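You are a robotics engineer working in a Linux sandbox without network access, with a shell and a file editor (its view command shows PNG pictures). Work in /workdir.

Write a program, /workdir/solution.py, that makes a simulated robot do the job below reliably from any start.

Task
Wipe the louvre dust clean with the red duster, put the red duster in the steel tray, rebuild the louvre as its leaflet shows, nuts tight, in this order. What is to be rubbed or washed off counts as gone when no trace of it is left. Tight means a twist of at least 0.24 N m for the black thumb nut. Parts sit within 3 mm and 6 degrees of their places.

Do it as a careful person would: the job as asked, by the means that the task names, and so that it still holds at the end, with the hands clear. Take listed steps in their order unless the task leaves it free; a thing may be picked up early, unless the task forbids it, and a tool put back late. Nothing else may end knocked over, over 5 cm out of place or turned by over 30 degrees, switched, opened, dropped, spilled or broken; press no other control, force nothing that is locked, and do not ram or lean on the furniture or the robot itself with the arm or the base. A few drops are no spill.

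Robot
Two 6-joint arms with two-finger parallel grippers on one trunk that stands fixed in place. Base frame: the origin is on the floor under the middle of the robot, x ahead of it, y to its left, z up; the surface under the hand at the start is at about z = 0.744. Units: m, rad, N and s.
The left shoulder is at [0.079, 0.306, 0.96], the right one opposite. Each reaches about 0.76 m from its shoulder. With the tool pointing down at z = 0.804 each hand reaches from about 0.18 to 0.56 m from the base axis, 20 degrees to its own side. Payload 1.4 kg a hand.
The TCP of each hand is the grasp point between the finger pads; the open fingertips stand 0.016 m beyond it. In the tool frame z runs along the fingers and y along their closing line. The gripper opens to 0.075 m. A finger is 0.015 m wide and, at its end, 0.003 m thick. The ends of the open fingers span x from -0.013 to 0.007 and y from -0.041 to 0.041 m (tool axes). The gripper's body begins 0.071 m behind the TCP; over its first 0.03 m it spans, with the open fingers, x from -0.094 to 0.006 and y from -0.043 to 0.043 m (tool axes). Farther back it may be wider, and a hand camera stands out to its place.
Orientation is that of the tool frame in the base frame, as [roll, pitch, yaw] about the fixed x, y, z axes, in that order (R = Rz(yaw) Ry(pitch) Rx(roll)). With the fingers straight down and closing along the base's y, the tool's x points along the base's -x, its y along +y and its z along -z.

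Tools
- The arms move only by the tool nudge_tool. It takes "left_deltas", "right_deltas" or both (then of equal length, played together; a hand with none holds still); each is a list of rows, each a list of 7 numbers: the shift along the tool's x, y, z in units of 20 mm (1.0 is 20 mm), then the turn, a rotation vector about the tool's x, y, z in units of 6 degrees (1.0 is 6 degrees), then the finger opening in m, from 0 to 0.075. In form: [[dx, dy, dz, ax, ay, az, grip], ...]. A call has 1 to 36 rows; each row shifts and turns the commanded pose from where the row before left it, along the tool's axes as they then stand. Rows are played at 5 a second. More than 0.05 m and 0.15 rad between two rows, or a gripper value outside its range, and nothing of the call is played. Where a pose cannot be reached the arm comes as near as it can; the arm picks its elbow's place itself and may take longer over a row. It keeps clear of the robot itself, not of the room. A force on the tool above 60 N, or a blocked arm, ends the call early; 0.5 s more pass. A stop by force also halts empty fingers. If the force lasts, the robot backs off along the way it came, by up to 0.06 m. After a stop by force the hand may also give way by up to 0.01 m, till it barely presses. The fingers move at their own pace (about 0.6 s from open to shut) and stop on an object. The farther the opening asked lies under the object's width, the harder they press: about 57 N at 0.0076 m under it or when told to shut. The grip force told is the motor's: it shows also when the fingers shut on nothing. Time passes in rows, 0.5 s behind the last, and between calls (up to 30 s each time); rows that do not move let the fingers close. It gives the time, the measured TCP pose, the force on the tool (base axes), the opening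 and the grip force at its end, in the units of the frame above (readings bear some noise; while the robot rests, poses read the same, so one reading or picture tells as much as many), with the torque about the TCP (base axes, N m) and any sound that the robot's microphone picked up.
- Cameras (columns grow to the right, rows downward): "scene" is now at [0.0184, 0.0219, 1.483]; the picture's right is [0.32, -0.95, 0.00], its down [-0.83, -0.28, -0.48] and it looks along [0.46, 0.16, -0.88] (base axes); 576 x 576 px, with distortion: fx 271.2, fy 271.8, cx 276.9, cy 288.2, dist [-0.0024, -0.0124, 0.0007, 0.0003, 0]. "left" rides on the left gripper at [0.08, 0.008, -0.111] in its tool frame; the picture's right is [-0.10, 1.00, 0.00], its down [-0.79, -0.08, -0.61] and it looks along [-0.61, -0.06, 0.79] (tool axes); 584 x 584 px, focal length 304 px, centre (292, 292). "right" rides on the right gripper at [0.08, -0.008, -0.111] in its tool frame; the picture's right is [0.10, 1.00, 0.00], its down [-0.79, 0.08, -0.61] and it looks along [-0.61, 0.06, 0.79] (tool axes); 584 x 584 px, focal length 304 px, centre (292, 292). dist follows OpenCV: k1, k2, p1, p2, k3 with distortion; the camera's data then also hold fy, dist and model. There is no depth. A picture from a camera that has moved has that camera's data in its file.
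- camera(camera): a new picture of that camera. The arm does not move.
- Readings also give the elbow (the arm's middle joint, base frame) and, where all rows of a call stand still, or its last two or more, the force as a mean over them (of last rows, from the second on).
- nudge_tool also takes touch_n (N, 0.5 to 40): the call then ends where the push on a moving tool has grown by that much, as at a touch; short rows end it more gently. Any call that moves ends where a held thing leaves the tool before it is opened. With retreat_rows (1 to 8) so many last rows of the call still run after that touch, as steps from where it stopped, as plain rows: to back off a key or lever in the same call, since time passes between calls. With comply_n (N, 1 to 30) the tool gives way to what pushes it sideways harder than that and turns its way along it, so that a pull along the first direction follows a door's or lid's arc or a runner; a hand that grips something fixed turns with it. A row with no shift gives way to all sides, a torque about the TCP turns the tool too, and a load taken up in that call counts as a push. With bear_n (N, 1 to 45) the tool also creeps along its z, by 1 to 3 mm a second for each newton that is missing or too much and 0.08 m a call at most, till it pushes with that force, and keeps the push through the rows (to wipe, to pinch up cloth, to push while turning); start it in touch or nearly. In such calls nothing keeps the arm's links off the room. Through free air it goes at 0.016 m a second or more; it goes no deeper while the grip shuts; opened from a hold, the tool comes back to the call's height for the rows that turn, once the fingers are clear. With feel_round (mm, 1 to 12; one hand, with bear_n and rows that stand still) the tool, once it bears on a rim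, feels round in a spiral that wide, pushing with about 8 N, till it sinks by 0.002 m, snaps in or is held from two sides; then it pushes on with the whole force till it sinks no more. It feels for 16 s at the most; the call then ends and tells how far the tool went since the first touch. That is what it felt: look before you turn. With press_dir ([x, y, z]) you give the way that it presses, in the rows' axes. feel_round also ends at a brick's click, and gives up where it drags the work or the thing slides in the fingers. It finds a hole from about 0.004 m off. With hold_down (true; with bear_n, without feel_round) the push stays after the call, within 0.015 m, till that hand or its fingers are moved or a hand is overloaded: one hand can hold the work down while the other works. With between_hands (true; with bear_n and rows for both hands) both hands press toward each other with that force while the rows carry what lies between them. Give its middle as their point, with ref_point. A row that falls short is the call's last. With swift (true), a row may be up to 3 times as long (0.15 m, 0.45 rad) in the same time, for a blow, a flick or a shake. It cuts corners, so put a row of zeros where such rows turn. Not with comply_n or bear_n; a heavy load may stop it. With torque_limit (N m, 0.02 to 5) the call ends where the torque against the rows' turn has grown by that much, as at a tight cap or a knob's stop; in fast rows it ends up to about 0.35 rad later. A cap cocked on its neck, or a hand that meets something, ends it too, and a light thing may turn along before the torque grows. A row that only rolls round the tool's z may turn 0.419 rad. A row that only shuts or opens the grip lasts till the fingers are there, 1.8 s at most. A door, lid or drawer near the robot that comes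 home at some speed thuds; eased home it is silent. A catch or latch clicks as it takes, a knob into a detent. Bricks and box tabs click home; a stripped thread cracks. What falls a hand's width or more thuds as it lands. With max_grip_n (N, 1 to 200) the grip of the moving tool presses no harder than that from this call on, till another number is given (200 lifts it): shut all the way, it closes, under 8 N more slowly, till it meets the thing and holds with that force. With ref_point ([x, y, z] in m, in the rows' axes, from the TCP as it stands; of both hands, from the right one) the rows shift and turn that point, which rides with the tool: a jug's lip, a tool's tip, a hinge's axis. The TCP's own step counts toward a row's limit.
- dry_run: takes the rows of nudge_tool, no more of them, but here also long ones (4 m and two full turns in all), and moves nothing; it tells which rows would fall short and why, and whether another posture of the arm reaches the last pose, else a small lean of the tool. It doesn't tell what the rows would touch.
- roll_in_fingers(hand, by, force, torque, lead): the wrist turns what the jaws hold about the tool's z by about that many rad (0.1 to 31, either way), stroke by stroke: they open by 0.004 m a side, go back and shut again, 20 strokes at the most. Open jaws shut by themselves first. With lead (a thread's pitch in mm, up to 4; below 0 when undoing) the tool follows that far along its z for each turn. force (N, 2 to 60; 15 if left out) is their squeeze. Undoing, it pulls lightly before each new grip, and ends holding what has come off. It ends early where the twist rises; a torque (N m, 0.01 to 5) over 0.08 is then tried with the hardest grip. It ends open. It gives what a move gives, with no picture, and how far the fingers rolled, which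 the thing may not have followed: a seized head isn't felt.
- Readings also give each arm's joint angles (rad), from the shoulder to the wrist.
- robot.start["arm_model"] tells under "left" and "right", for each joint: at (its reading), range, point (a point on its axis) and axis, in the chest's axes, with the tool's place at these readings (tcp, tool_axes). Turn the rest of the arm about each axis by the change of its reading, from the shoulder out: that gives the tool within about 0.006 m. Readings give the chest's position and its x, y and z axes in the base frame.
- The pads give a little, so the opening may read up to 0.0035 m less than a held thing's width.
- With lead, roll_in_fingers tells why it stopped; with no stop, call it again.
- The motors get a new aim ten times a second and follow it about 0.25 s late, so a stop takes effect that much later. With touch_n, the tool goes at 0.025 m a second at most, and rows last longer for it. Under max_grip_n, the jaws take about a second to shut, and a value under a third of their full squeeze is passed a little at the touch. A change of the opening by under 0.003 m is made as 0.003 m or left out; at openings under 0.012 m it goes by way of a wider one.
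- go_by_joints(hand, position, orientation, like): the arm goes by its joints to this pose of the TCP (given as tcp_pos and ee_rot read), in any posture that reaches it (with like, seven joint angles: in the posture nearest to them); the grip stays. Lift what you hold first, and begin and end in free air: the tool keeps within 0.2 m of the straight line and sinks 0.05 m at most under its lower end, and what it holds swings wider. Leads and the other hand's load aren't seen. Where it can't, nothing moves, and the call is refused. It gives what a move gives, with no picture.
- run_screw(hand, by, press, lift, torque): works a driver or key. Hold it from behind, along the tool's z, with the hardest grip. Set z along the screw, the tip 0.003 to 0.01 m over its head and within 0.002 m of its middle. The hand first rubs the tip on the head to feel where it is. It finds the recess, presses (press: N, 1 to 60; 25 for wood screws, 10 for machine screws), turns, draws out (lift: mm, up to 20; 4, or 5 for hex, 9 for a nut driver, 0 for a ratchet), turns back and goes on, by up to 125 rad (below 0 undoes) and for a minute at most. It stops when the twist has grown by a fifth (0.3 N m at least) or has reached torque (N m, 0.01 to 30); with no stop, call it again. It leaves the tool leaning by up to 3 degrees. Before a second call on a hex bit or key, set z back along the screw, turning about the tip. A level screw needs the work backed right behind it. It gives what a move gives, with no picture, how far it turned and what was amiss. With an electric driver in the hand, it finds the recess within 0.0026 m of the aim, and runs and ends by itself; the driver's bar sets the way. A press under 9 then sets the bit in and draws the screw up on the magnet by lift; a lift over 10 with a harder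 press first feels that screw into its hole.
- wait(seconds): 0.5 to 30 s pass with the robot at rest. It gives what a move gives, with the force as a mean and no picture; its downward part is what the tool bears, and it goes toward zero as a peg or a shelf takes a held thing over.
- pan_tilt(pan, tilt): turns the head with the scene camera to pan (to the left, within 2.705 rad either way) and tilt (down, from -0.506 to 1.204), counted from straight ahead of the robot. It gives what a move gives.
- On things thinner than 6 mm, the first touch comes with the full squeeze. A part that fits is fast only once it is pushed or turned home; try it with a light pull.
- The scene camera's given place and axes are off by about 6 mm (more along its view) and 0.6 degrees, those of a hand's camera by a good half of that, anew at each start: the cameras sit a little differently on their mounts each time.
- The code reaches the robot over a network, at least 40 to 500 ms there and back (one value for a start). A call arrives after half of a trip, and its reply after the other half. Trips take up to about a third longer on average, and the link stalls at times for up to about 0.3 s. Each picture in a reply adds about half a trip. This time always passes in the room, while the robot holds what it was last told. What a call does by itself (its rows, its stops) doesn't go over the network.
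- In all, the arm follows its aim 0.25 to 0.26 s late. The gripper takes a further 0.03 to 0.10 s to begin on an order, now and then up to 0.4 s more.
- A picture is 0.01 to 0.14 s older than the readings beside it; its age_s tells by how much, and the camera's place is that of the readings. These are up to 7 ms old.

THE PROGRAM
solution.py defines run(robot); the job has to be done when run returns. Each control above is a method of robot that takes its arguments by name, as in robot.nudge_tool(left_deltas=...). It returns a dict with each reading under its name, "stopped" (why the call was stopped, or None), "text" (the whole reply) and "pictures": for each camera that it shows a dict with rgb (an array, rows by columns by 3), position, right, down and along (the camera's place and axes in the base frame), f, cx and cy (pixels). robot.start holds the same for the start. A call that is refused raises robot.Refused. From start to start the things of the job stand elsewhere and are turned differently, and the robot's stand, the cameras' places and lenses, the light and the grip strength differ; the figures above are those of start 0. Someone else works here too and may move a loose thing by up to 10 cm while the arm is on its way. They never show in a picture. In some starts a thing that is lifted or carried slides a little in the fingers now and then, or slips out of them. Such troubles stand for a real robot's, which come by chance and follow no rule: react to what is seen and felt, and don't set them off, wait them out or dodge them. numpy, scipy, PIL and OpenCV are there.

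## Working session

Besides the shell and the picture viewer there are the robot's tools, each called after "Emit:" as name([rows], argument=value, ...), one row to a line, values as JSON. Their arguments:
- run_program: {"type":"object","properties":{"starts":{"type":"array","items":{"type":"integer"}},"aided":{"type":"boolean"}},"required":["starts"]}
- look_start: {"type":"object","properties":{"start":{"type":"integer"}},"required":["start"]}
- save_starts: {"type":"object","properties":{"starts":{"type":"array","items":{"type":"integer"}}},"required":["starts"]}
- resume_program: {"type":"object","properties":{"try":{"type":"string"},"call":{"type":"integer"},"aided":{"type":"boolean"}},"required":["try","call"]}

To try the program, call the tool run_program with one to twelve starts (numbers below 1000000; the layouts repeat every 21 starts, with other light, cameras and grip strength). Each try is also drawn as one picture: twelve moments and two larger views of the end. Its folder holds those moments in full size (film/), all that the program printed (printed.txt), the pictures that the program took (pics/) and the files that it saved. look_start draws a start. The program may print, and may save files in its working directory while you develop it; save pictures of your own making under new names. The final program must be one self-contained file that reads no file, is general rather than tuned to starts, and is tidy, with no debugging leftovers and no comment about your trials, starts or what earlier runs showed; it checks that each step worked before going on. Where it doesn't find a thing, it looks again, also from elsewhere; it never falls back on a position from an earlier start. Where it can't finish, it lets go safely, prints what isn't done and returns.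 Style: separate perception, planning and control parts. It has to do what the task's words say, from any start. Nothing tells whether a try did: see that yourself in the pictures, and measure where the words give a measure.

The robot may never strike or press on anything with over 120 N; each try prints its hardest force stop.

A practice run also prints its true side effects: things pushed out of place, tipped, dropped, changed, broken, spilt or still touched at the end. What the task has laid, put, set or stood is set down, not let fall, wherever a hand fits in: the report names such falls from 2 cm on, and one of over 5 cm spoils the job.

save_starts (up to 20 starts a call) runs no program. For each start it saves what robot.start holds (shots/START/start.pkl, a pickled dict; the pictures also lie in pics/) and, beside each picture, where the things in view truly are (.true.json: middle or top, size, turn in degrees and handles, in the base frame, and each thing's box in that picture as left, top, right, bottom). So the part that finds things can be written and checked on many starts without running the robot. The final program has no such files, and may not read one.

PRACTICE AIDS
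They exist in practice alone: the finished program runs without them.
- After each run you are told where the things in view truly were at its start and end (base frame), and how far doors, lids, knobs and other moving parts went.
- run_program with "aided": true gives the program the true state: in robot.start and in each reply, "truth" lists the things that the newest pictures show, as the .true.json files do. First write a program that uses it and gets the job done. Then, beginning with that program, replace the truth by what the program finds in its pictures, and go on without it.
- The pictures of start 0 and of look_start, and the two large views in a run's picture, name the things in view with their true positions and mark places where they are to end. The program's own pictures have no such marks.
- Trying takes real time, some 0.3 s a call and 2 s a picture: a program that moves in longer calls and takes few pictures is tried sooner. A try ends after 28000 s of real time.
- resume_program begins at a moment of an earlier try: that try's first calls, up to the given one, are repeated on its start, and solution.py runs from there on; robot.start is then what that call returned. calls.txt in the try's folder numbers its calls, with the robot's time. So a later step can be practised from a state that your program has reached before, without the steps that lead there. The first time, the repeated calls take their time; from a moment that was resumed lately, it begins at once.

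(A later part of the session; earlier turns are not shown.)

```bash
cd /workdir; cat > src/20_shapes.py <<'E'


# ======================================================================================================
# Shapes of the parts and of the hand
# ======================================================================================================

MM = 0.001
TABLE = -36 * MM
SLOTS = np.arange(4, -5, -1) * 28 * MM
STUDS = np.array([(87, 148.5), (87, -148.5), (-87, 148.5), (-87, -148.5)]) * MM
STUD_TOP = 20 * MM


def ring_of(corners, z=0.0):
    """The edges round a level face given in mm; counter-clockwise corners have the face inside."""
    points = np.c_[corners, np.full(len(corners), z)] * MM
    return list(zip(points, np.roll(points, -1, 0)))


def rectangle(u0, u1, v0, v1):
    return [(u0, v0), (u1, v0), (u1, v1), (u0, v1)]


def circle(radius, middle=(0, 0), count=24):
    angles = np.arange(count) * 2 * np.pi / count
    return middle + radius * np.c_[np.cos(angles), np.sin(angles)]


def along_edges(edges, step, least=1):
    """Points spread over the edges, and the edges' directions there."""
    points, tangents = [], []
    for a, b in edges:
        count = max(least, int(norm(b - a) / step))
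        points.append(a + np.outer(np.arange(1, count + 1) / (count + 1), b - a))
        tangents.append(np.tile((b - a) / norm(b - a), (count, 1)))
    return np.vstack(points), np.vstack(tangents)


class Box:
    """A block that hangs below the middle of its top face."""

    def __init__(self, place, size):
        self.middle, self.half = place @ pose([0, 0, -size[2] / 2]), np.asarray(size) / 2

    @classmethod
    def between(cls, u0, u1, v0, v1, z0, z1):
        return cls(pose([(u0 + u1) / 2, (v0 + v1) / 2, z1]), (u1 - u0, v1 - v0, z1 - z0))

    def local(self, points):
        return (points - place_of(self.middle)) @ self.middle[:3, :3]

    def distance(self, points):
        beyond = np.abs(self.local(points)) - self.half
        return norm(np.maximum(beyond, 0)) + np.minimum(beyond.max(-1), 0)

    def hides(self, points, eye):
        start = self.local(eye)
        way = self.local(points) - start + 1e-12
        near, far = (-self.half - start) / way, (self.half - start) / way
        enters, leaves = np.minimum(near, far).max(-1), np.maximum(near, far).min(-1)
        return (enters < leaves) & (enters < 1) & (leaves > 0)

    def corners(self):
        return apply(self.middle, np.array(list(itertools.product((-1, 1), repeat=3))) * self.half)


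class Shape:
    """A thing as the cameras see it: its edges, and the tone in which it stands out inside them."""

    def __init__(self, name, tone, edges, step, least=1):
        self.name, self.tone, self.edges = name, tone, along_edges(edges, step, least)

    def outline(self, eye):
        return self.edges


class Part(Shape):
    """A loose part. Its origin is the middle of its top face and its x runs along it."""

    def __init__(self, name, tone, size, holes=()):
        length, width = np.array(size[:2]) / 2
        edges = ring_of(rectangle(-length, length, -width, width))
        for middle, radius in holes:
            edges += ring_of(circle(radius, (middle, 0), 12)[::-1])
        super().__init__(name, tone, edges, 4 * MM, 1)
        self.size = np.array(size) * MM

    def box(self, place, margin=0.0):
        return Box(raised(place, margin), self.size + 2 * margin)


class Nut(Part):
    def outline(self, eye):
        """Where a cylinder's side is seen, its outline follows the lower rim, elsewhere the upper one."""
        radius, height = self.size[0] / 2, self.size[2]
        rim = np.c_[circle(radius, count=48), np.zeros(48)]
        faces_eye = (rim[:, :2] * (eye[:2] - rim[:, :2])).sum(1) > 0
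        rim[faces_eye, 2] = -height
        keep = (faces_eye == np.roll(faces_eye, 1)) & (faces_eye == np.roll(faces_eye, -1))
        return rim[keep], np.cross(UP, rim[keep]) / radius


def frame_edges():
    half_opening = [(-85.1, -132), (-5.4, -132), (-5.4, -141.4), (5.4, -141.4), (5.4, -132), (85.1, -132)]
    half_band = [(119, -89.8), (141.1, -105.6), (143.5, -155.3), (154.3, -155.3)]
    edges = ring_of(rectangle(-103, 158, -165, 165))
    edges += ring_of((half_opening + [(-u, -v) for u, v in half_opening])[::-1])
    edges += ring_of((half_band + [(u, -v) for u, v in half_band[::-1]])[::-1])
    sides = np.r_[-132, np.add.outer(SLOTS[::-1] / MM, [-3.56, 3.56]).ravel(), 132].reshape(-1, 2)
    for v0, v1 in sides:
        for tooth, back in ((rectangle(73.7, 82, v0, v1), 1), (rectangle(-82, -73.7, v0, v1), 3)):
            edges += [edge for i, edge in enumerate(ring_of(tooth, -4.3))
                      if i != back and np.abs(np.array(edge)[:, 1]).min() < 130 * MM]
    return edges


FRAME = Shape("frame", "light", frame_edges(), 5 * MM, 2)
VANE = Part("vane", "light", (168, 4, 26))
BAR = Part("tie bar", "grey", (280, 10, 16))
STRIP = Part("trim strip", "blue", (326, 29, 6), holes=[(-148.5, 4), (148.5, 4)])
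NUT = Nut("thumb nut", "dark", (24, 24, 13))
TRAY = Part("tray", "light", (158, 128, 18))


class Hand:
    """The gripper in its tool axes. A finger's y counts from its inner face."""

    FINGER_EDGE = np.array([(-44.5, 1.8, -28.5), (-11.7, -0.1, 8.7), (-1.2, 0.3, 18), (6, 0.5, 15.1),
                            (5.75, 2.7, 15.9), (5.7, 7.55, -10.9), (5.7, 21.3, -43.5)]) * MM
    FINGER_BLOCKS = [np.array([(-12, 0, 9), (-1.2, 0, 18), (6, 0, 16), (6, 3, 16), (-1.2, 3, 18), (-12, 3, 9),
                               (6, 0, -11), (6, 7.6, -11), (-29, 0, -11), (-29, 6, -11)]) * MM,
                     np.array([(6, 0, -11), (6, 7.6, -11), (-29, 0, -11), (-29, 6, -11), (6, 0, -53), (6, 25.5, -53),
                               (-70, 0, -53), (-70, 25.5, -53), (6, 0, -71), (6, 10, -71), (-80, 10, -71)]) * MM]
    BODY = Box.between(-0.094, 0.006, -0.052, 0.052, -0.101, -0.071)
    MOTOR = Box.between(-0.079, -0.009, -0.035, 0.035, -0.20, -0.101)
    CAMERA = Box(pose([0.08, 0, -0.111], rot_about(1, -37.7 * DEG)), (0.044, 0.044, 0.026))
    TIP = 18 * MM
    OPEN = 0.075

    @classmethod
    def fingers(cls, points, opening):
        return [(points + [0, opening / 2, 0]) * [1, side, 1] for side in (-1, 1)]

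    @classmethod
    def finger_shape(cls, opening):
        first, second = cls.fingers(cls.FINGER_EDGE, opening)
        edges = list(zip(first[:-1], first[1:])) + list(zip(second[1:], second[:-1]))
        return Shape("fingers", "dark", edges, 2.5 * MM)

    @classmethod
    def blocks_in_view(cls, opening):
        fingers = [points for block in cls.FINGER_BLOCKS for points in cls.fingers(block, opening)]
        return fingers + [cls.BODY.corners(), Box.between(-0.079, -0.009, -0.035, 0.035, -0.15, -0.101).corners()]

    @classmethod
    def skin(cls, opening):
        """Points on the hand's edges, dense at the fingertips."""
        tip, root = cls.FINGER_BLOCKS
        lines = [(tip[a], tip[b]) for a, b in ((0, 8), (5, 9), (2, 6), (3, 7))]
        finger = np.vstack([tip, along_edges(lines, 5 * MM)[0], root[4:],
                            along_edges([(root[a], root[a + 4]) for a in range(4)], 12 * MM)[0]])
        boxes = [apply(box.middle, np.array(list(itertools.product((-1, 0, 1), (-1, 0, 1), (-1, 1)))) * box.half)
                 for box in (cls.BODY, cls.MOTOR, cls.CAMERA)]
        return np.vstack(cls.fingers(finger, opening)), np.vstack(boxes)
E
cat > src/30_pictures.py <<'E'


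# ======================================================================================================
# Perception: pictures, and shapes fitted to them
# ======================================================================================================


class Picture:
    """A picture without distortion, its camera's pose, and the pixels that the robot itself covers."""

    def __init__(self, data):
        self.focal = np.array([data["f"], data.get("fy", data["f"])])
        self.centre = np.array([data["cx"], data["cy"]]) - 0.5
        self.raw = np.asarray(data["rgb"], np.float32)
        self.blind = np.zeros(self.raw.shape[:2], np.uint8)
        if data.get("dist") is not None:
            lens = np.array([[self.focal[0], 0, self.centre[0]], [0, self.focal[1], self.centre[1]], [0, 0, 1]])
            self.raw = cv2.undistort(self.raw, lens, np.asarray(data["dist"], float))
            self.blind[self.raw.max(2) == 0] = 1
        axes = Rotation.from_matrix(np.c_[data["right"], data["down"], data["along"]]).as_matrix()
        self.told = self.camera = pose(data["position"], axes)
        self.balance(np.ones(3))

    def balance(self, white):
        self.rgb = cv2.GaussianBlur(self.raw * (white.mean() / white).astype(np.float32), (0, 0), 0.6)
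        self.tones = {}

    def tone(self, name):
        if name not in self.tones:
            self.tones[name] = TONES[name](*cv2.split(self.rgb))
        return self.tones[name]

    @property
    def eye(self):
        return place_of(self.camera)

    def in_camera(self, points):
        return (points - self.eye) @ self.camera[:3, :3]

    def project(self, points):
        local = self.in_camera(points)
        return local[..., :2] / np.maximum(local[..., 2:], 1e-3) * self.focal + self.centre

    def on_level(self, pixels, z):
        rays = np.c_[(pixels - self.centre) / self.focal, np.ones(len(pixels))] @ self.camera[:3, :3].T
        return self.eye + rays * ((z - self.eye[2]) / np.minimum(rays[:, 2:], -1e-3))

    def normals(self, points, tangents):
        way = self.project(points + tangents * 1e-4) - self.project(points)
        return way[..., ::-1] * [1, -1] / (norm(way)[..., None] + 1e-12)

    @staticmethod
    def read(image, pixels, outside=0):
        flat = np.clip(pixels, -9, 9999).astype(np.float32).reshape(len(pixels), -1, 2)
        values = cv2.remap(image, flat, None, cv2.INTER_LINEAR, borderValue=outside)
        return values.reshape(pixels.shape[:-1] + image.shape[2:])

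    def cover(self, blocks, margin):
        """Marks the pixels behind convex blocks, each given by its corners."""
        for corners in blocks:
            corners = corners[self.in_camera(corners)[:, 2] > 0.01]
            if len(corners) > 2:
                hull = cv2.convexHull(np.clip(self.project(corners), -3000, 3000).astype(np.int32))
                cv2.fillConvexPoly(self.blind, hull, 1)
                cv2.polylines(self.blind, [hull], True, 1, 2 * margin + 1)

    def shows(self, points, screens=()):
        pixels = self.project(points).reshape(-1, 2)
        inside = ((pixels > 3) & (pixels < np.array(self.blind.shape[::-1]) - 4)).all(-1)
        columns, rows = np.where(inside[:, None], pixels + 0.5, 0).astype(int).T
        seen = (inside & (self.blind[rows, columns] == 0)).reshape(points.shape[:-1])
        seen &= self.in_camera(points)[..., 2] > 0.02
        for box in screens:
            seen &= ~box.hides(points, self.eye)
        return seen


def lightness(r, g, b):
    return 0.4 * r + 0.4 * g + 0.2 * b


TONES = {
    "light": lightness,
    "dark": lambda r, g, b: -16 * np.sqrt(lightness(r, g, b) + 1),
    "blue": lambda r, g, b: 32 * (np.sqrt(b + 1) - np.sqrt((r + g) / 2 + 1)),
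    "grey": lambda r, g, b: 32 * (np.sqrt(b + 1) - 0.7 * np.sqrt(g + 1)),
}


class Fit:
    """A shape laid onto the edges in a picture.

    The shape may move about a pivot, by as much as the covariance of such motions allows.
    """

    TRIALS = np.random.default_rng(0).normal(size=(24000, 6)).clip(-2.2, 2.2) * 1.2
    WEAKEST_EDGE = 4

    def __init__(self, picture, shape, place, covariance, pivot=None, screens=()):
        self.picture, self.shape, self.covariance = picture, shape, covariance
        self.start = place if pivot is None else pivot
        self.in_pivot = inv(self.start) @ place
        points, tangents = shape.outline(apply(inv(place), [picture.eye])[0])
        free = ~np.any([np.zeros(len(points), bool)] + [box.hides(apply(place, points), picture.eye) for box in screens], 0)
        self.points, self.tangents = apply(self.in_pivot, points[free]), tangents[free] @ self.in_pivot[:3, :3].T
        self.total, self.pivot = len(points), self.start
        self.matched = self.seen = 0
        self.information = np.zeros((6, 6))
        if picture.shows(apply(self.start, self.points)).sum() >= 6:
            self.search()

    @property
    def place(self):
        return self.pivot @ self.in_pivot

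    @property
    def share(self):
        return self.matched / max(self.seen, 1)

    @property
    def motion(self):
        return untwist(inv(self.start) @ self.pivot)

    def slopes(self, pivot, normals):
        """How far each point moves across its edge, in pixels, for each small motion of the pivot."""
        local = self.picture.in_camera(apply(pivot, self.points))
        scaled = normals * self.picture.focal / np.maximum(local[:, 2:], 1e-3)
        pull = np.c_[scaled, -(scaled * local[:, :2]).sum(1) / np.maximum(local[:, 2], 1e-3)]
        pull = pull @ self.picture.camera[:3, :3].T @ pivot[:3, :3]
        return np.c_[np.cross(self.points, pull), pull]

    def search(self):
        world = apply(self.start, self.points)
        shown = self.picture.shows(world)
        slopes = self.slopes(self.start, self.picture.normals(world, self.tangents @ self.start[:3, :3].T))[shown]
        doubt = np.sqrt(np.einsum("ni,ij,nj->n", slopes, self.covariance, slopes).mean())
        if doubt < 1.5:
            guesses, radii = [self.start], (4, 3, 2.5)
        else:
            guesses = [self.start] + self.guesses(doubt, slopes)
            radii = (10, 7, 5, 3.5, 2.5, 2.5) if doubt > 10 else (5, 3.5, 2.5, 2.5)
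        results = [self.refine(pivot, radii) for pivot in guesses]
        _, self.pivot, self.matched, self.seen, self.information = max(results, key=lambda result: result[0])

    def guesses(self, doubt, slopes):
        """The few motions, out of many tried, that lay the outline best onto the blurred picture."""
        picture = self.picture
        blurred = cv2.GaussianBlur(picture.tone(self.shape.tone), (0, 0), float(np.clip(doubt / 5, 1.2, 2.5)))
        slope = np.dstack(np.gradient(blurred)[::-1])
        slope *= ((picture.blind == 0) / np.sqrt((slope ** 2).sum(2) + 9))[..., None].astype(np.float32)
        motions = self.TRIALS[:int(np.clip(150 * doubt ** 2, 1500, len(self.TRIALS)))]
        motions = motions @ np.linalg.cholesky(self.covariance).T
        world = apply(self.start, self.points)
        near = np.flatnonzero(np.abs(picture.project(world) - picture.centre).max(1) < picture.centre.max() + 2 * doubt)
        near = near[np.linspace(0, len(near) - 1, min(len(near), 130)).astype(int)]
        normals = picture.normals(world[near], self.tangents[near] @ self.start[:3, :3].T)
        pivots = self.start @ twist(motions)
        agreement = (picture.read(slope, picture.project(apply(pivots, self.points[near]))) * normals).sum(-1)
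        scores = (np.maximum(agreement, 0) ** 2).sum(1)
        metric, chosen = slopes.T @ slopes / len(slopes), []
        for _ in range(5):
            best = scores.argmax()
            chosen.append(pivots[best])
            apart = motions - motions[best]
            scores[((apart @ metric) * apart).sum(1) < max(2.5, doubt / 3) ** 2] = -1
        return chosen

    def measure(self, pivot, radius):
        """The strongest rise of the tone near each point: where it is, its normal, and whether there is one."""
        picture = self.picture
        world = apply(pivot, self.points)
        pixels, normals = picture.project(world), picture.normals(world, self.tangents @ pivot[:3, :3].T)
        steps = np.arange(-radius - 1, radius + 1.01, 0.5)
        across = pixels[:, None] + normals[:, None] * steps[:, None]
        aside = (normals[:, ::-1] * [-1.5, 1.5])[:, None]
        profile = sum(picture.read(picture.tone(self.shape.tone), across + k * aside) for k in (-1, 0, 1)) / 3
        rise, steps = profile[:, 2:] - profile[:, :-2], steps[1:-1]
        peak = (rise * (1 - 0.4 * (steps / radius) ** 2))[:, 1:-1].argmax(1) + 1
        before, at, after = (rise[np.arange(len(peak)), peak + k] for k in (-1, 0, 1))
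        offset = steps[peak] + np.clip(0.25 * (before - after) / np.minimum(before - 2 * at + after, -1e-6), -0.5, 0.5)
        shown = picture.shows(world)
        return pixels + normals * offset[:, None], normals, shown & (at > self.WEAKEST_EDGE), shown

    def refine(self, pivot, radii):
        prior = np.linalg.inv(self.covariance)
        for radius in radii:
            edges, normals, found, shown = self.measure(pivot, radius)
            for _ in range(4):
                misses = ((self.picture.project(apply(pivot, self.points)) - edges) * normals).sum(1)
                slopes = self.slopes(pivot, normals)
                weights = found / (max(radius / 5, 0.45) ** 2 + misses ** 2) / 4
                information = slopes.T @ (slopes * weights[:, None])
                motion = untwist(inv(self.start) @ pivot)
                pivot = pivot @ twist(-np.linalg.solve(information + prior, slopes.T @ (weights * misses) + prior @ motion))
        matched = int((found & (np.abs(misses) < 1.1)).sum())
        merit = matched - 0.3 * (shown.sum() - matched) - 0.6 * motion @ prior @ motion
        return merit, pivot, matched, int(shown.sum()), information


def spread(turn, shift):
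    """The covariance of a motion, from its turns in degrees and its shifts in mm."""
    return np.diag(np.r_[np.broadcast_to(turn, 3) * DEG, np.broadcast_to(shift, 3) * MM] ** 2)


class TopView:
    """A picture seen from above, as it would be if all in it lay at one height."""

    def __init__(self, picture, z, area, step):
        self.picture, self.z, self.step = picture, z, step
        us, vs = np.arange(area[0], area[1], step), np.arange(area[2], area[3], step)
        self.points = np.stack(np.meshgrid(us, vs, [z], indexing="ij"), -1)[:, :, 0]
        self.pixels, self.seen = picture.project(self.points), picture.shows(self.points)

    def read(self, image):
        return self.picture.read(np.asarray(image, np.float32), self.pixels)

    def stencil(self, rectangles, yaw, reach):
        """The cells that rectangles cover when they are turned by yaw about the stencil's middle."""
        local = np.stack(np.meshgrid(span(reach, self.step), span(reach, self.step), indexing="ij"), -1)
        local = local @ rot_about(2, yaw)[:2, :2]
        covered = np.zeros(local.shape[:2])
        for u0, u1, v0, v1 in np.array(rectangles) * MM:
            inside = np.minimum(local - (u0, v0), (u1, v1) - local).min(-1)
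            covered = np.maximum(covered, np.clip(inside / self.step + 0.5, 0, 1))
        return covered.astype(np.float32)

    def matches(self, likeness, inside, around, yaws, least, apart, most):
        """Places where likeness is high in the rectangles inside and low in the rest of those around."""
        likeness, seen = self.read(likeness) * self.seen, self.seen.astype(np.float32)
        reach = norm(np.abs(around).reshape(-1, 2, 2).max(2)).max() * MM
        scores = []
        for yaw in yaws:
            core = self.stencil(inside, yaw, reach)
            means = []
            for stencil in (core, np.maximum(self.stencil(around, yaw, reach) - core, 0)):
                total, count = (cv2.filter2D(image, -1, stencil, borderType=cv2.BORDER_CONSTANT) for image in (likeness, seen))
                means.append((total / np.maximum(count, 1), count / stencil.sum()))
            scores.append((means[0][0] - means[1][0]) * np.sqrt(np.clip(means[0][1], 0, 1)))
        turn, score = np.argmax(scores, 0), np.max(scores, 0)
        places = []
        while len(places) < most and score.max() > least:
            cell = np.unravel_index(score.argmax(), score.shape)
            places.append(flat_pose(*self.points[cell], yaws[turn[cell]]))
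            score[(np.abs(apply(inv(places[-1]), self.points)[..., :2]) < np.array(apart) * MM).all(-1)] = -1
        return places
E
cat > dev/build.py <<'E'
"""build.py [devfile ...]: concatenates src/*.py (and dev files) into solution.py; lib.py always gets src alone."""
import glob,sys
src=''.join(open(f).read() for f in sorted(glob.glob('/workdir/src/*.py')))
open('/workdir/dev/lib.py','w').write(src)
if sys.argv[1:]!=['lib']:
    open('/workdir/solution.py','w').write(src+''.join('\n\n'+(open('/workdir/dev/'+f).read() if f.endswith('.py') else f+'\n') for f in sys.argv[1:]))
E
cat > dev/dv.py <<'E'
import subprocess,sys,pickle,glob,json,time
subprocess.run([sys.executable,'/workdir/dev/build.py','lib'])
from lib import *
from snaps import sheet,load
np.set_printoptions(precision=2,suppress=True,linewidth=200)
def shot(i):
    s=pickle.load(open(f'/workdir/shots/{i}/start.pkl','rb'));T={}
    for f in glob.glob(f'/workdir/shots/{i}/pics/*.true.json'):
        d=json.load(open(f))
        for t in (d if isinstance(d,list) else d.get('things',d)): T[(t['name'],tuple(t.get('centre') or t['top']))]=t
    s['truth']=list(T.values());return s
def true_frame(truth):
    d=[t for t in truth if t['name']=='louvre dust']
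    if not d: return None
    d=d[0];return flat_pose(*d['centre'],wrap((d['yaw']+90)*DEG,np.pi))@pose([-0.135,0,-0.0005])
def dots(img,pic,points,col=(255,0,0),sc=1,r=12):
    for u,v in pic.project(points):
        if abs(u)<2000 and abs(v)<2000: cv2.circle(img,(int(((u+.5)*sc-.5)*16),int(((v+.5)*sc-.5)*16)),r,col,-1,cv2.LINE_AA,4)
    return img
def canvas(pic,sc=1,blind=False):
    o=np.clip(pic.raw,0,255)
    if blind: o=o+(pic.blind[...,None]>0)*np.array([0,0,60])
    return cv2.resize(np.clip(o,0,255).astype(np.uint8),None,fx=sc,fy=sc,interpolation=cv2.INTER_CUBIC)
def show_fit(img,f,col=(255,0,0),sc=1):
    P=apply(f.pivot,f.points);return dots(img,f.picture,P[f.picture.shows(P)],col,sc)
E
cat > dev/t1.py <<'E'
from dv import *
ims=[]
for i in range(20):
    s=shot(i);t0=time.time();p=Picture(s['pictures']['scene'])
    top=TopView(p,0.778,(0.1,0.8,-0.5,0.8),0.005)
    r,g,b=cv2.split(p.rgb);like=np.minimum(np.minimum(r,g),b);like=np.clip(like/np.percentile(top.read(like)[top.seen],95),0,1)
    ring=[(-103,-75,-165,165),(75,119,-165,165),(-103,158,-165,-132),(-103,158,132,165)]
    pl=top.matches(like,ring,[(-130,185,-190,190)],span(45,3)*DEG,0.1,(20,20),4)
    fits=[Fit(p,FRAME,q,spread((0.6,0.6,2),(6,6,10))) for q in pl];f=max(fits,key=lambda f:f.matched)
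    F=true_frame(s['truth'])
    print(i,[(g.matched,g.seen) for g in fits],None if F is None else untwist(inv(F)@f.place)*([57.3]*3+[1000]*3),round(time.time()-t0,1))
    c=p.project(place_of(f.place)).astype(int);ims.append(show_fit(canvas(p,2),f,sc=2)[2*c[1]-130:2*c[1]+130,2*c[0]-160:2*c[0]+160])
sheet(ims,'a',5)
E
cd dev; python3 t1.py
```

```text
0 [(575, 689), (574, 689), (572, 689), (574, 689)] [ 0.23 -0.02  0.9   0.83  5.9  -2.92] 0.8
1 [(610, 689), (610, 689), (610, 689), (610, 689)] [-0.32  0.21  0.46  0.92 -5.59 -1.55] 0.7
2 [(588, 689), (591, 689), (591, 689), (446, 689)] [ -0.22   0.5    0.29   2.36 -10.99  -6.43] 0.7
3 [(545, 689), (547, 689), (546, 689), (547, 689)] [-0.27  0.81 -0.82 -2.7  -9.34  1.8 ] 0.8
4 [(592, 689), (592, 689), (593, 689), (209, 689)] [-0.17 -0.89 -0.38  7.61 -6.28 11.17] 0.8
5 [(661, 689), (661, 689), (661, 689), (661, 689)] [ -0.62   0.67  -0.   -10.3  -15.1   -2.82] 0.8
6 [(651, 689), (651, 689), (650, 689), (651, 689)] [ 0.15 -0.02 -0.06  6.08  3.8   0.67] 0.7
7 [(543, 689), (543, 689), (78, 689), (546, 689)] [ 0.27 -0.02  0.08 -1.26  0.21  8.41] 0.7
8 [(586, 689), (590, 689), (582, 689), (584, 689)] [-0.64 -0.35 -0.1  10.22 -2.53  4.39] 0.8
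9 [(658, 689), (658, 689), (657, 689), (657, 689)] [ 0.2   0.67 -0.12  3.76 -1.35 -3.96] 0.8
10 [(619, 689), (621, 689), (168, 689), (616, 689)] [ 0.15  0.52  0.35 -3.98  4.67  3.09] 0.7
11 [(575, 689), (576, 689), (559, 689), (133, 689)] [-0.07  0.81  0.47 -7.91 -7.91  2.04] 0.7
12 [(520, 688), (522, 688), (520, 688), (523, 688)] [ 0.32 -0.32  0.08 -2.33  9.89  6.83] 0.8
13 [(650, 689), (650, 689), (650, 689), (650, 689)] [ 0.16 -0.04  0.76  2.65  1.23 -1.77] 0.8
14 [(626, 689), (631, 689), (622, 689), (624, 689)] [-0.   -0.02 -0.26  3.94 -2.87  6.98] 0.7
15 [(551, 689), (552, 689), (551, 689), (553, 689)] [ 0.32  0.17 -0.02  4.47 -3.01  4.88] 0.8
16 [(596, 689), (596, 689), (594, 689), (597, 689)] [-0.14  0.11 -0.31  2.36  9.52  5.89] 0.8
17 [(566, 689), (566, 689), (568, 689), (574, 689)] [-0.39 -0.07 -0.26 -5.23 -3.22 -0.58] 0.8
18 [(635, 689), (636, 689), (633, 689), (635, 689)] [  0.1    0.39   0.93 -19.02   2.03  12.04] 0.8
19 [(661, 689), (662, 689), (661, 689), (661, 689)] [ -0.22   0.59  -0.14  -3.47 -10.32   4.76] 0.8
```

```bash
cd /workdir; cat > src/40_calibration.py <<'E'


# ======================================================================================================
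# Perception: where the hands truly are
# ======================================================================================================


class Calibration:
    """Turns one arm's readings into true poses, as learnt from its camera's views of the frame.

    The unknowns are the pose of the arm's root, the joints' offsets, their sag under the arm's weight
    and the camera's seat. What they leave unexplained in the latest view is applied near that view.
    """

    USUAL = np.r_[np.zeros(12), np.array([0, 0.05, 0.05, 0.5, 1.0, 0]) * DEG, np.zeros(6)]
    DOUBT = np.r_[np.array([1.2, 1.2, 1.8]) * DEG, np.array([15, 15, 12]) * MM, np.array([0.01, 1, 1, 3, 3, 3]) * DEG,
                  np.array([0.01, 0.06, 0.08, 0.5, 0.8, 0.01]) * DEG, np.full(3, 0.1 * DEG), np.full(3, 0.3 * MM)]
    PLAY = spread(0.13, 0.5)
    NEARBY = 0.6

    def __init__(self, kinematics, base, mount):
        self.kinematics, self.mount = kinematics, mount
        self.root, self.from_root = base @ pose(kinematics.root), pose(-kinematics.root)
        self.values, self.covariance = self.USUAL.copy(), np.diag(self.DOUBT ** 2)
        self.views = []
        self.latest, self.rest = np.zeros(6), np.zeros(6)

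    def bend(self, q, values):
        return values[..., 6:12] + values[..., 12:18] * self.kinematics.weight_torques(q)

    def base(self, values):
        return self.root @ twist(values[..., :6]) @ self.from_root

    def modelled(self, q, values):
        return self.base(values) @ self.kinematics.forward(q + self.bend(q, values)) @ self.seat(values)

    def seat(self, values):
        return self.mount @ twist(values[..., 18:])

    def leftover(self, q):
        """The unexplained part of the latest view as a motion in tool axes, fading with distance from it."""
        seat = self.seat(self.values)
        share = np.exp(-(norm(q - self.latest) / self.NEARBY) ** 2)
        return seat @ twist(np.multiply.outer(share, self.rest)) @ inv(seat)

    def tool(self, q):
        return self.modelled(q, self.values) @ inv(self.seat(self.values)) @ self.leftover(q)

    def camera(self, q):
        return self.tool(q) @ self.seat(self.values)

    def rough_joints(self, tool):
        """The readings at which the tool has this pose, to about a millimetre."""
        q = self.kinematics.inverse(inv(self.base(self.values)) @ tool)
        return q - self.bend(q, self.values)

    def joints(self, tool):
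        q = self.rough_joints(tool)
        for _ in range(2):
            q = self.kinematics.inverse(inv(self.base(self.values)) @ tool @ inv(self.leftover(q))) - self.bend(q, self.values)
        return q

    def slopes(self, q):
        """The camera's modelled poses, and their motions for a change in each unknown."""
        cameras = self.modelled(q[:, None], self.values + np.vstack([0 * self.DOUBT, np.diag(self.DOUBT * 1e-3)]))
        return cameras[:, 0], np.swapaxes(untwist(inv(cameras[:, :1]) @ cameras[:, 1:]), 1, 2) / (self.DOUBT * 1e-3)

    def doubt(self, q):
        slopes = self.slopes(q[None])[1][0]
        return slopes @ self.covariance @ slopes.T + self.PLAY

    def learn(self, q, camera, information):
        information = np.linalg.solve(np.eye(6) + information @ self.PLAY, information)
        self.views = self.views[:10] + self.views[10:][-70:] + [(q, camera, information)]
        joints, cameras, informations = (np.array(column) for column in zip(*self.views))
        for _ in range(4 if len(self.views) < 6 else 2):
            modelled, slopes = self.slopes(joints)
            misses = untwist(inv(modelled) @ cameras)
            surprise = np.einsum("ni,nij,nj->n", misses, informations, misses)
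            trust = 1 / (1 + surprise / max(20, 3 * np.median(surprise))) if len(self.views) > 5 else np.ones(len(joints))
            weighted = np.einsum("n,nia,nij->naj", trust, slopes, informations)
            self.covariance = np.linalg.inv(np.einsum("naj,njb->ab", weighted, slopes) + np.diag(self.DOUBT ** -2.0))
            pull = np.einsum("naj,nj->a", weighted, misses) - (self.values - self.USUAL) / self.DOUBT ** 2
            self.values = self.values + self.covariance @ pull
        self.latest, self.rest = q, untwist(inv(self.modelled(q, self.values)) @ camera)


def camera_mount(picture, tool, opening):
    """The camera's true pose in tool axes, from the outline of the open fingers in its picture."""
    picture.camera = inv(tool) @ picture.told
    fit = Fit(picture, Hand.finger_shape(opening), pose(), spread(0.25, 3.2), picture.camera)
    return inv(fit.place) @ picture.camera if fit.share > 0.5 else picture.camera
E
cat > dev/t2.py <<'E'
from dv import *
S=load('004')
rd=lambda r,h:pose(r[h+'_tcp_pos'],Rotation.from_euler('xyz',r[h+'_ee_rot']).as_matrix())
s=shot(15);p=Picture(s['pictures']['scene']);F=Fit(p,FRAME,true_frame(s['truth']),spread((0.6,0.6,2),(6,6,10))).place
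ims=[]
for h,side in(('left',1),('right',-1)):
    K=Kinematics(side);m=camera_mount(Picture(s['pictures'][h]),rd(s,h),0.075);print(h,place_of(m)*1000)
    C=Calibration(K,inv(F),m);n=0;E=[]
    for i,x in enumerate(S):
        if x['cam']!=h: continue
        t0=time.time();p=Picture(x['pic']);q=K.inverse(rd(x['read'],h));p.camera=C.camera(q);T=C.tool(q)
        p.cover([apply(T,b) for b in Hand.blocks_in_view(x['read'][h+'_gripper_width'])],4)
        f=Fit(p,FRAME,pose(),C.doubt(q)*2.25,p.camera);cam=inv(f.place)@p.camera
        e=untwist(inv(T)@cam@inv(C.seat(C.values)))*([57.3]*3+[1000]*3);E.append(e)
        if n<7 or f.share<0.7 or x['name']: print(i,x['name'],f.matched,f.seen,e,round(time.time()-t0,2))
        if f.share>0.5: C.learn(q,cam,f.information)
        if n in(0,1,38,40,44): ims.append(show_fit(canvas(p,1,True),f))
        n+=1
    print('rms',np.sqrt((np.array(E[7:])**2).mean(0)));v=C.values;print(v[:3]/DEG,v[3:6]/MM,v[6:12]/DEG,v[12:18]/DEG,v[18:21]/DEG,v[21:]/MM)
sheet(ims[:6],'a',3)
E
cd dev; python3 t2.py
```

```text
left [  85.75    7.2  -114.77]
1 None 408 415 [-2.12 -0.17  3.68 -8.07  2.89 -0.99] 0.46
2 None 437 455 [ 0.09 -0.7   0.02  0.42 -0.19 -0.13] 0.13
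3 None 446 456 [-0.25 -0.   -0.1   0.13  1.65 -0.07] 0.08
4 None 599 599 [ 0.03  0.31 -0.01  0.68 -0.89 -0.08] 0.08
5 None 502 506 [ 0.1  -0.05 -0.06  0.34 -0.08  0.11] 0.08
6 None 359 363 [-0.11 -0.13 -0.07  0.62 -0.33  0.27] 0.08
7 None 375 391 [ 0.14 -0.04  0.02  1.08 -1.38  0.2 ] 0.09
37 grip 416 426 [-0.03 -0.09 -0.15 -0.92  0.74  0.19] 0.08
38 grip 425 436 [ 0.04  0.06 -0.04 -0.06  0.1   0.06] 0.07
39 grip 454 461 [ 0.01  0.    0.    0.08 -0.01 -0.38] 0.07
40 grip 463 470 [-0.07  0.03  0.    0.07  0.09  0.08] 0.07
41 grip 474 484 [ 0.06 -0.05  0.01 -0.19 -0.09 -0.04] 0.07
42 grip 482 491 [-0.01  0.1   0.03  0.48  0.14  0.11] 0.08
43 close 205 305 [ 0.03  0.16 -0.28 -0.17  0.55  0.46] 0.07
44 close 148 247 [ 0.06  0.12  0.02  0.41 -1.66 -0.52] 0.07
45 close 186 188 [-0.05 -0.12 -0.03  0.34 -0.07 -0.47] 0.07
46 close 180 187 [-0.21 -0.02 -0.09 -1.14  0.11  0.67] 0.07
47 close 335 371 [-0.06  0.26  0.13  0.9  -0.18 -0.47] 0.07
48 close 252 259 [-0.01  0.06 -0.12 -0.39  0.88 -0.09] 0.08
49 close 274 329 [-0.07  0.12 -0.16  1.55  0.2  -0.56] 0.08
50 close 197 206 [-0.06  0.03 -0.1   0.4   0.65 -0.54] 0.08
rms [0.11 0.11 0.13 0.65 0.75 0.55]
[ 0.37 -1.38 -1.03] [14.1  -1.56  4.35] [ 0.    0.35  0.18  2.05  1.33 -1.91] [0.   0.04 0.03 0.72 1.88 0.  ] [ 0.11 -0.02 -0.05] [ 0.09 -0.38 -0.6 ]
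right [  81.83   -4.59 -115.57]
51 None 397 402 [ -4.59  -2.72  -0.26  -3.21   7.25 -14.39] 0.47
52 None 564 570 [-0.17 -0.35 -0.1  -0.58  2.82  0.19] 0.11
53 None 373 389 [ 0.    0.04  0.06 -0.74 -0.58 -1.76] 0.11
54 None 322 349 [-0.33  0.02  0.01 -0.33  0.24 -0.82] 0.08
55 None 482 490 [ 0.01  0.18  0.01 -0.01 -0.42  0.26] 0.08
56 None 552 565 [ 0.07  0.44 -0.16  1.94  0.8  -0.09] 0.09
57 None 374 381 [ 0.04  0.06  0.15 -1.02 -0.53 -0.78] 0.09
87 grip 387 401 [ 0.08 -0.07  0.09 -0.47 -1.25  0.09] 0.09
88 grip 393 405 [ 0.    0.04 -0.01 -0.07  0.14  0.16] 0.09
89 grip 397 412 [-0.06 -0.04  0.   -0.15  0.02 -0.11] 0.08
90 grip 414 423 [-0.04  0.02  0.07  0.36 -0.33  0.1 ] 0.08
91 grip 427 438 [ 0.01  0.01  0.   -0.19  0.21 -0.08] 0.08
92 grip 440 455 [ 0.   -0.03 -0.01  0.03 -0.1  -0.19] 0.09
rms [0.12 0.08 0.19 0.65 0.98 0.61]
[ 0.04 -0.21 -1.23] [-18.77  -0.84   6.84] [-0.   -0.03 -0.27 -4.21 -2.71 -2.63] [ 0.    0.03  0.01  0.29  1.28 -0.  ] [ 0.19 -0.03 -0.02] [-0.02  0.07  0.06]
```

View /workdir/v/a.png

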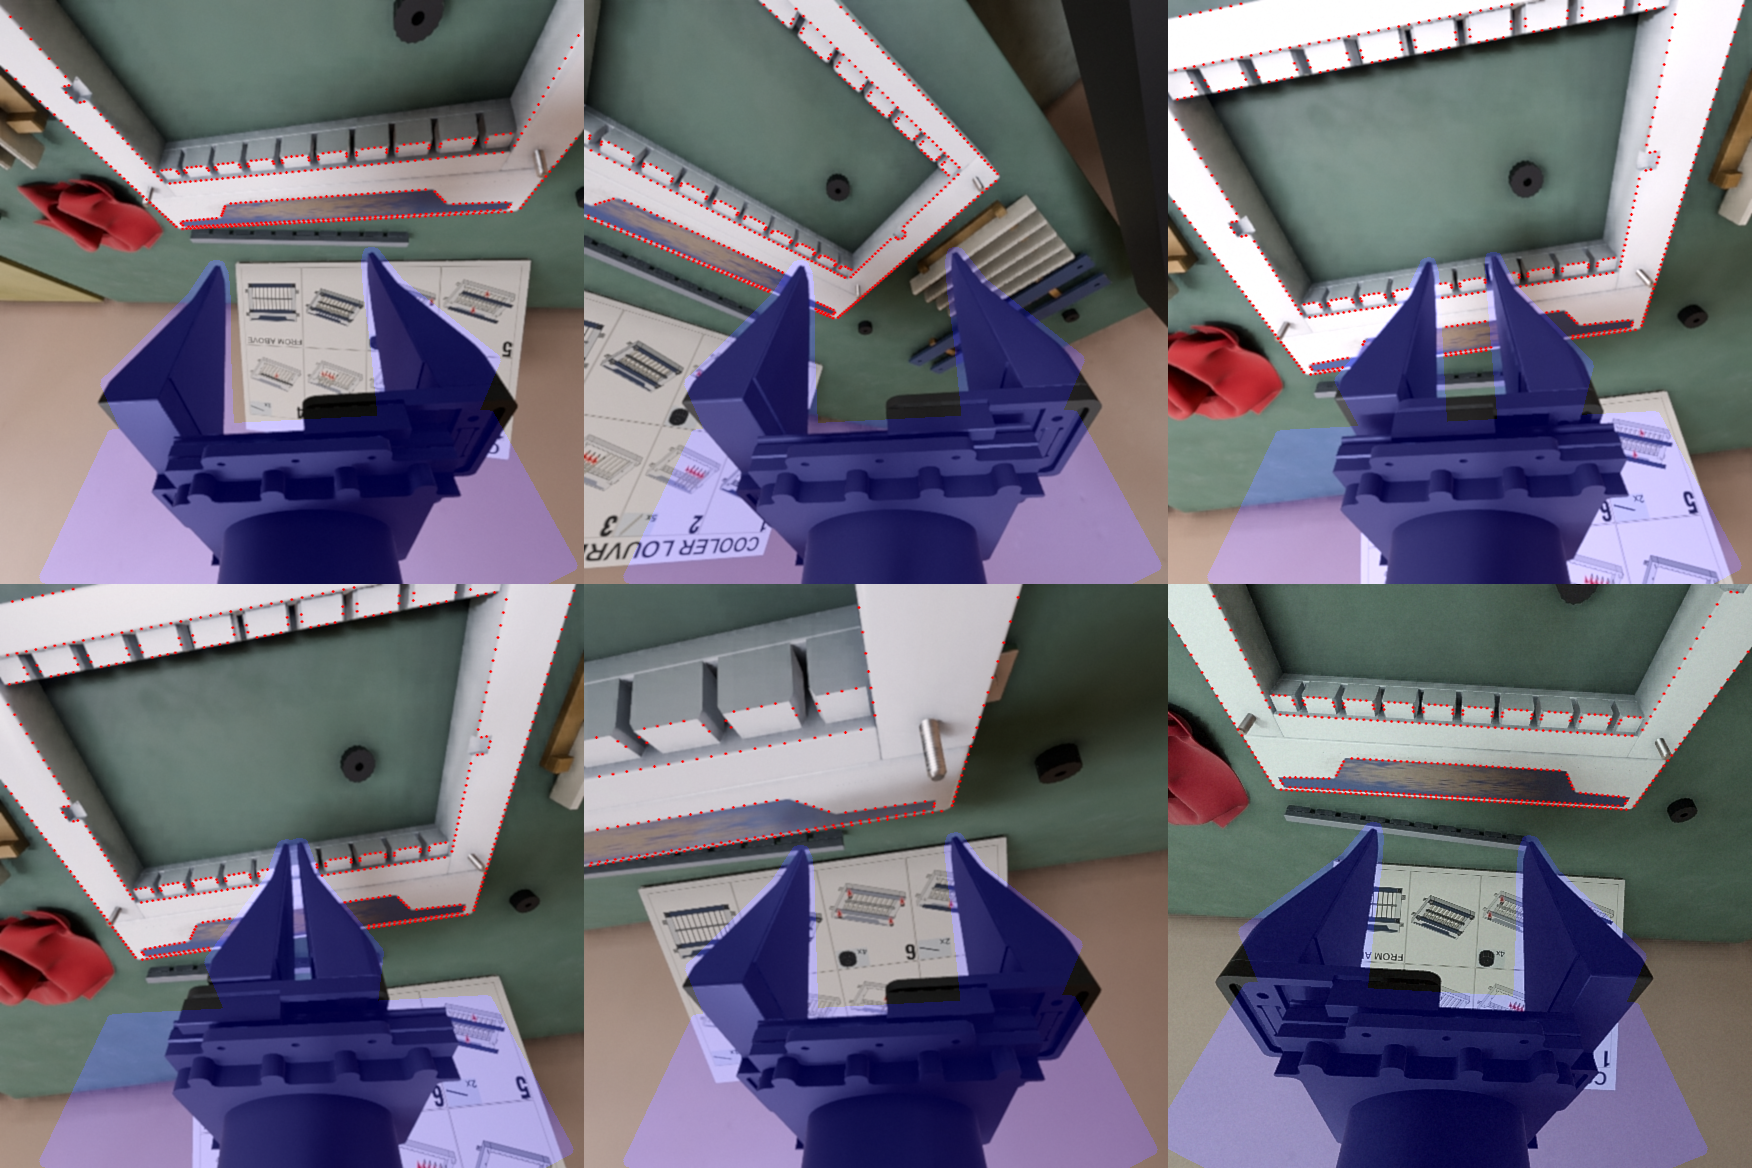

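```bash
cd /workdir; python3 - <<'E'
import re
f='src/20_shapes.py';s=open(f).read()
s=s.replace("""        return fingers + [cls.BODY.corners(), Box.between(-0.079, -0.009, -0.035, 0.035, -0.15, -0.101).corners()]
""","""        slider = Box.between(-0.06, 0.006, -opening / 2 - 0.026, opening / 2 + 0.026, -0.066, -0.055)
        neck = Box.between(-0.079, -0.009, -0.035, 0.035, -0.15, -0.101)
        return fingers + [box.corners() for box in (slider, cls.BODY, neck)]
""");open(f,'w').write(s)
f='src/40_calibration.py';s=open(f).read()
s=s.replace("[0, 0.05, 0.05, 0.5, 1.0, 0]","[0, 0.04, 0.03, 0.5, 1.4, 0]");open(f,'w').write(s)
E
cd dev; cat > t3.py <<'E'
from dv import *
p=Picture(shot(18)['pictures']['scene']);cv2.imwrite('../v/a.png',canvas(p)[...,::-1])
p=Picture(shot(6)['pictures']['scene'])
for z in(0.893,):
    print(p.on_level(np.array([[(600-345)/.6,(600-345)/.6],[(645-345)/.6,(645-345)/.6],[(605-345)/.6,(568-345)/.6]]),z)*1000)
Ks=[Kinematics(1),Kinematics(-1)]
def need(P,offs,tilts,rolls,grip_z):
    out=[]
    for K in Ks:
        fl,o,t,r=grid([0,np.pi],np.array(offs)*MM,np.array(tilts)*DEG,np.array(rolls)*DEG)
        T=P@flat_pose(0,0,0,fl)@pose(np.c_[-o,0*o,0*o+grip_z],tool_axes(0*t,t,r))
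        ok=K.slack(K.inverse(T))>0.05;c=np.where(ok,abs(t)/DEG*0.3+abs(r)/DEG+abs(o-o[0])*30,999);j=c.argmin()
        out.append('  --   ' if not ok.any() else 't%2d r%3d'%(t[j]/DEG,r[j]/DEG))
    return '|'.join(out)
for i in range(20):
    s=shot(i);F=true_frame(s['truth']);th=lambda n:[flat_pose(*t['centre'][:2],t['foot_top_z'][1],t['yaw']*DEG) for t in s['truth'] if t['name']==n]
    tl=range(0,36,5);rl=np.arange(-40,41,2.5)
    line='%2d bar %s  far %s  near %s strip %s'%(i,need(th('tie bar')[0],[60,80,100],tl,rl,0.005) if th('tie bar') else '?',need(F@flat_pose(.087,0,.03,np.pi/2),[70,90],tl,rl,0.01),need(F@flat_pose(-.087,0,.03,np.pi/2),[70,90],tl,rl,0.01),need(max(th('trim strip'),key=lambda T:T[1,3]),[70,90],tl,rl,0.01) if th('trim strip') else '?')
    line+='  slot0 %s slot-1 %s'%(need(F@flat_pose(0,0,.03),[0,25],tl,[0],0),need(F@flat_pose(0,-.028,.03),[0,25],tl,[0],0))
    print(line)
E
python3 t3.py
```

```text
[[  76.19 -336.08  893.  ]
 [ -60.45 -396.85  893.  ]
 [ 169.52 -415.26  893.  ]]
 0 bar t 0 r  2|t35 r-25  far t 0 r  0|t35 r  0  near t 0 r  0|t10 r  0 strip t25 r  0|  --     slot0 t 0 r  0|  --    slot-1 t 0 r  0|  --   
 1 bar t 0 r  5|  --     far t 0 r  0|  --     near t 0 r  0|t35 r  0 strip t14 r  0|  --     slot0 t 0 r  0|  --    slot-1 t 0 r  0|  --   
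 2 bar t10 r  0|t20 r-32  far t 0 r  0|t25 r  0  near t 0 r  0|t 5 r  0 strip t 5 r  0|  --     slot0 t 0 r  0|  --    slot-1 t 0 r  0|  --   
 3 bar t 0 r  7|t29 r  0  far t 0 r  0|t29 r  0  near t 0 r  0|t 5 r  0 strip t10 r  0|  --     slot0 t 0 r  0|  --    slot-1 t 0 r  0|  --   
 4 bar   --   |t 0 r 14  far t29 r 12|t 0 r  0  near t 0 r  0|t 0 r  0 strip t 0 r  0|  --     slot0 t20 r  0|t 0 r  0 slot-1 t29 r  0|t 0 r  0
 5 bar t 0 r  0|  --     far t 0 r  0|  --     near t 0 r  0|t35 r  0 strip t 5 r 10|  --     slot0 t 0 r  0|  --    slot-1 t 0 r  0|  --   
 6 bar t14 r 29|t 5 r  0  far t25 r  0|t 0 r  0  near t 0 r  0|t 0 r  0 strip t 0 r  0|  --     slot0 t10 r  0|t 0 r  0 slot-1 t14 r  0|t 0 r  0
 7 bar t 0 r  0|t35 r-14  far t 0 r  0|t 0 r  0  near t 0 r  0|t 0 r  0 strip t 0 r  0|  --     slot0 t 0 r  0|t 0 r  0 slot-1 t 0 r  0|t 0 r  0
 8 bar t 0 r-17|t35 r  0  far t 0 r  0|t25 r  0  near t 0 r  0|t 0 r  0 strip t14 r  0|  --     slot0 t 0 r  0|  --    slot-1 t 0 r  0|  --   
 9 bar t 0 r  0|  --     far t 0 r  0|t35 r-20  near t 0 r  0|t20 r  0 strip t20 r  5|  --     slot0 t 0 r  0|  --    slot-1 t 0 r  0|  --   
10 bar t 0 r-17|  --     far t 0 r  0|t25 r  0  near t 0 r  0|t 5 r  0 strip t25 r  0|  --     slot0 t 0 r  0|  --    slot-1 t 0 r  0|  --   
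11 bar t 0 r-14|  --     far t 0 r  0|t35 r -2  near t 0 r  0|t14 r  0 strip t 5 r  0|  --     slot0 t 0 r  0|  --    slot-1 t 0 r  0|  --   
12 bar t35 r  0|  --     far t 0 r  0|t14 r-12  near t 0 r  0|t 0 r  0 strip t 0 r  0|  --     slot0 t 0 r  0|t10 r  0 slot-1 t 0 r  0|t 5 r  0
13 bar t25 r 20|t 0 r  0  far t 5 r  0|t 0 r  0  near t 0 r  0|t 0 r  0 strip t 0 r  0|  --     slot0 t 0 r  0|t 0 r  0 slot-1 t 5 r  0|t 0 r  0
14 bar t 0 r  0|  --     far t 0 r  0|t35 r-35  near t 0 r  0|t29 r  0 strip t14 r  0|  --     slot0 t 0 r  0|  --    slot-1 t 0 r  0|  --   
15 bar t29 r  2|t14 r-12  far t 0 r  0|t 0 r  0  near t 0 r  0|t 0 r  0 strip t 0 r  0|  --     slot0 t 0 r  0|t 0 r  0 slot-1 t 0 r  0|t 0 r  0
16 bar t 0 r 12|t35 r-25  far t 0 r  0|t29 r  0  near t 0 r  0|t 5 r  0 strip t 0 r  0|  --     slot0 t 0 r  0|  --    slot-1 t 0 r  0|t35 r  0
17 bar t35 r 20|t 5 r -7  far t14 r  0|t 0 r  0  near t 0 r  0|t 0 r  0 strip t 0 r  0|  --     slot0 t 0 r  0|t 0 r  0 slot-1 t10 r  0|t 0 r  0
18 bar t 0 r  0|t 0 r-17  far t 0 r  0|t 0 r  0  near t 0 r  0|t 0 r  0 strip t 0 r  0|  --     slot0 t 0 r  0|t 0 r  0 slot-1 t 0 r  0|t 0 r  0
19 bar t 0 r  0|t35 r-17  far t 0 r  0|t35 r -5  near t 0 r  0|t10 r  0 strip t10 r  0|  --     slot0 t 0 r  0|  --    slot-1 t 0 r  0|  --   
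```

```bash
cd /workdir/dev; cat > t3.py <<'E'
from dv import *
from PIL import Image
def pic(run,n):
    d=json.load(open(f'../runs/{run}/pics/{n}.json'));d['rgb']=np.array(Image.open(f'../runs/{run}/pics/{n}.png').convert('RGB'));return d
ims=[]
for d in(pic('007_start4','003_scene'),pic('007_start5','010_scene'),shot(17)['pictures']['scene']):
    p=Picture(d);o=canvas(p)
    for s in(1,-1): dots(o,p,np.c_[circle(0.04,(0.06,0.3*s)),np.full(24,0.893)])
    dots(o,p,along_edges(ring_of(rectangle(-80,140,-410,410),893),0.02)[0],(0,255,0));ims.append(o)
sheet(ims,'a',3)
E
python3 t3.py
```

```text
(no output)
```

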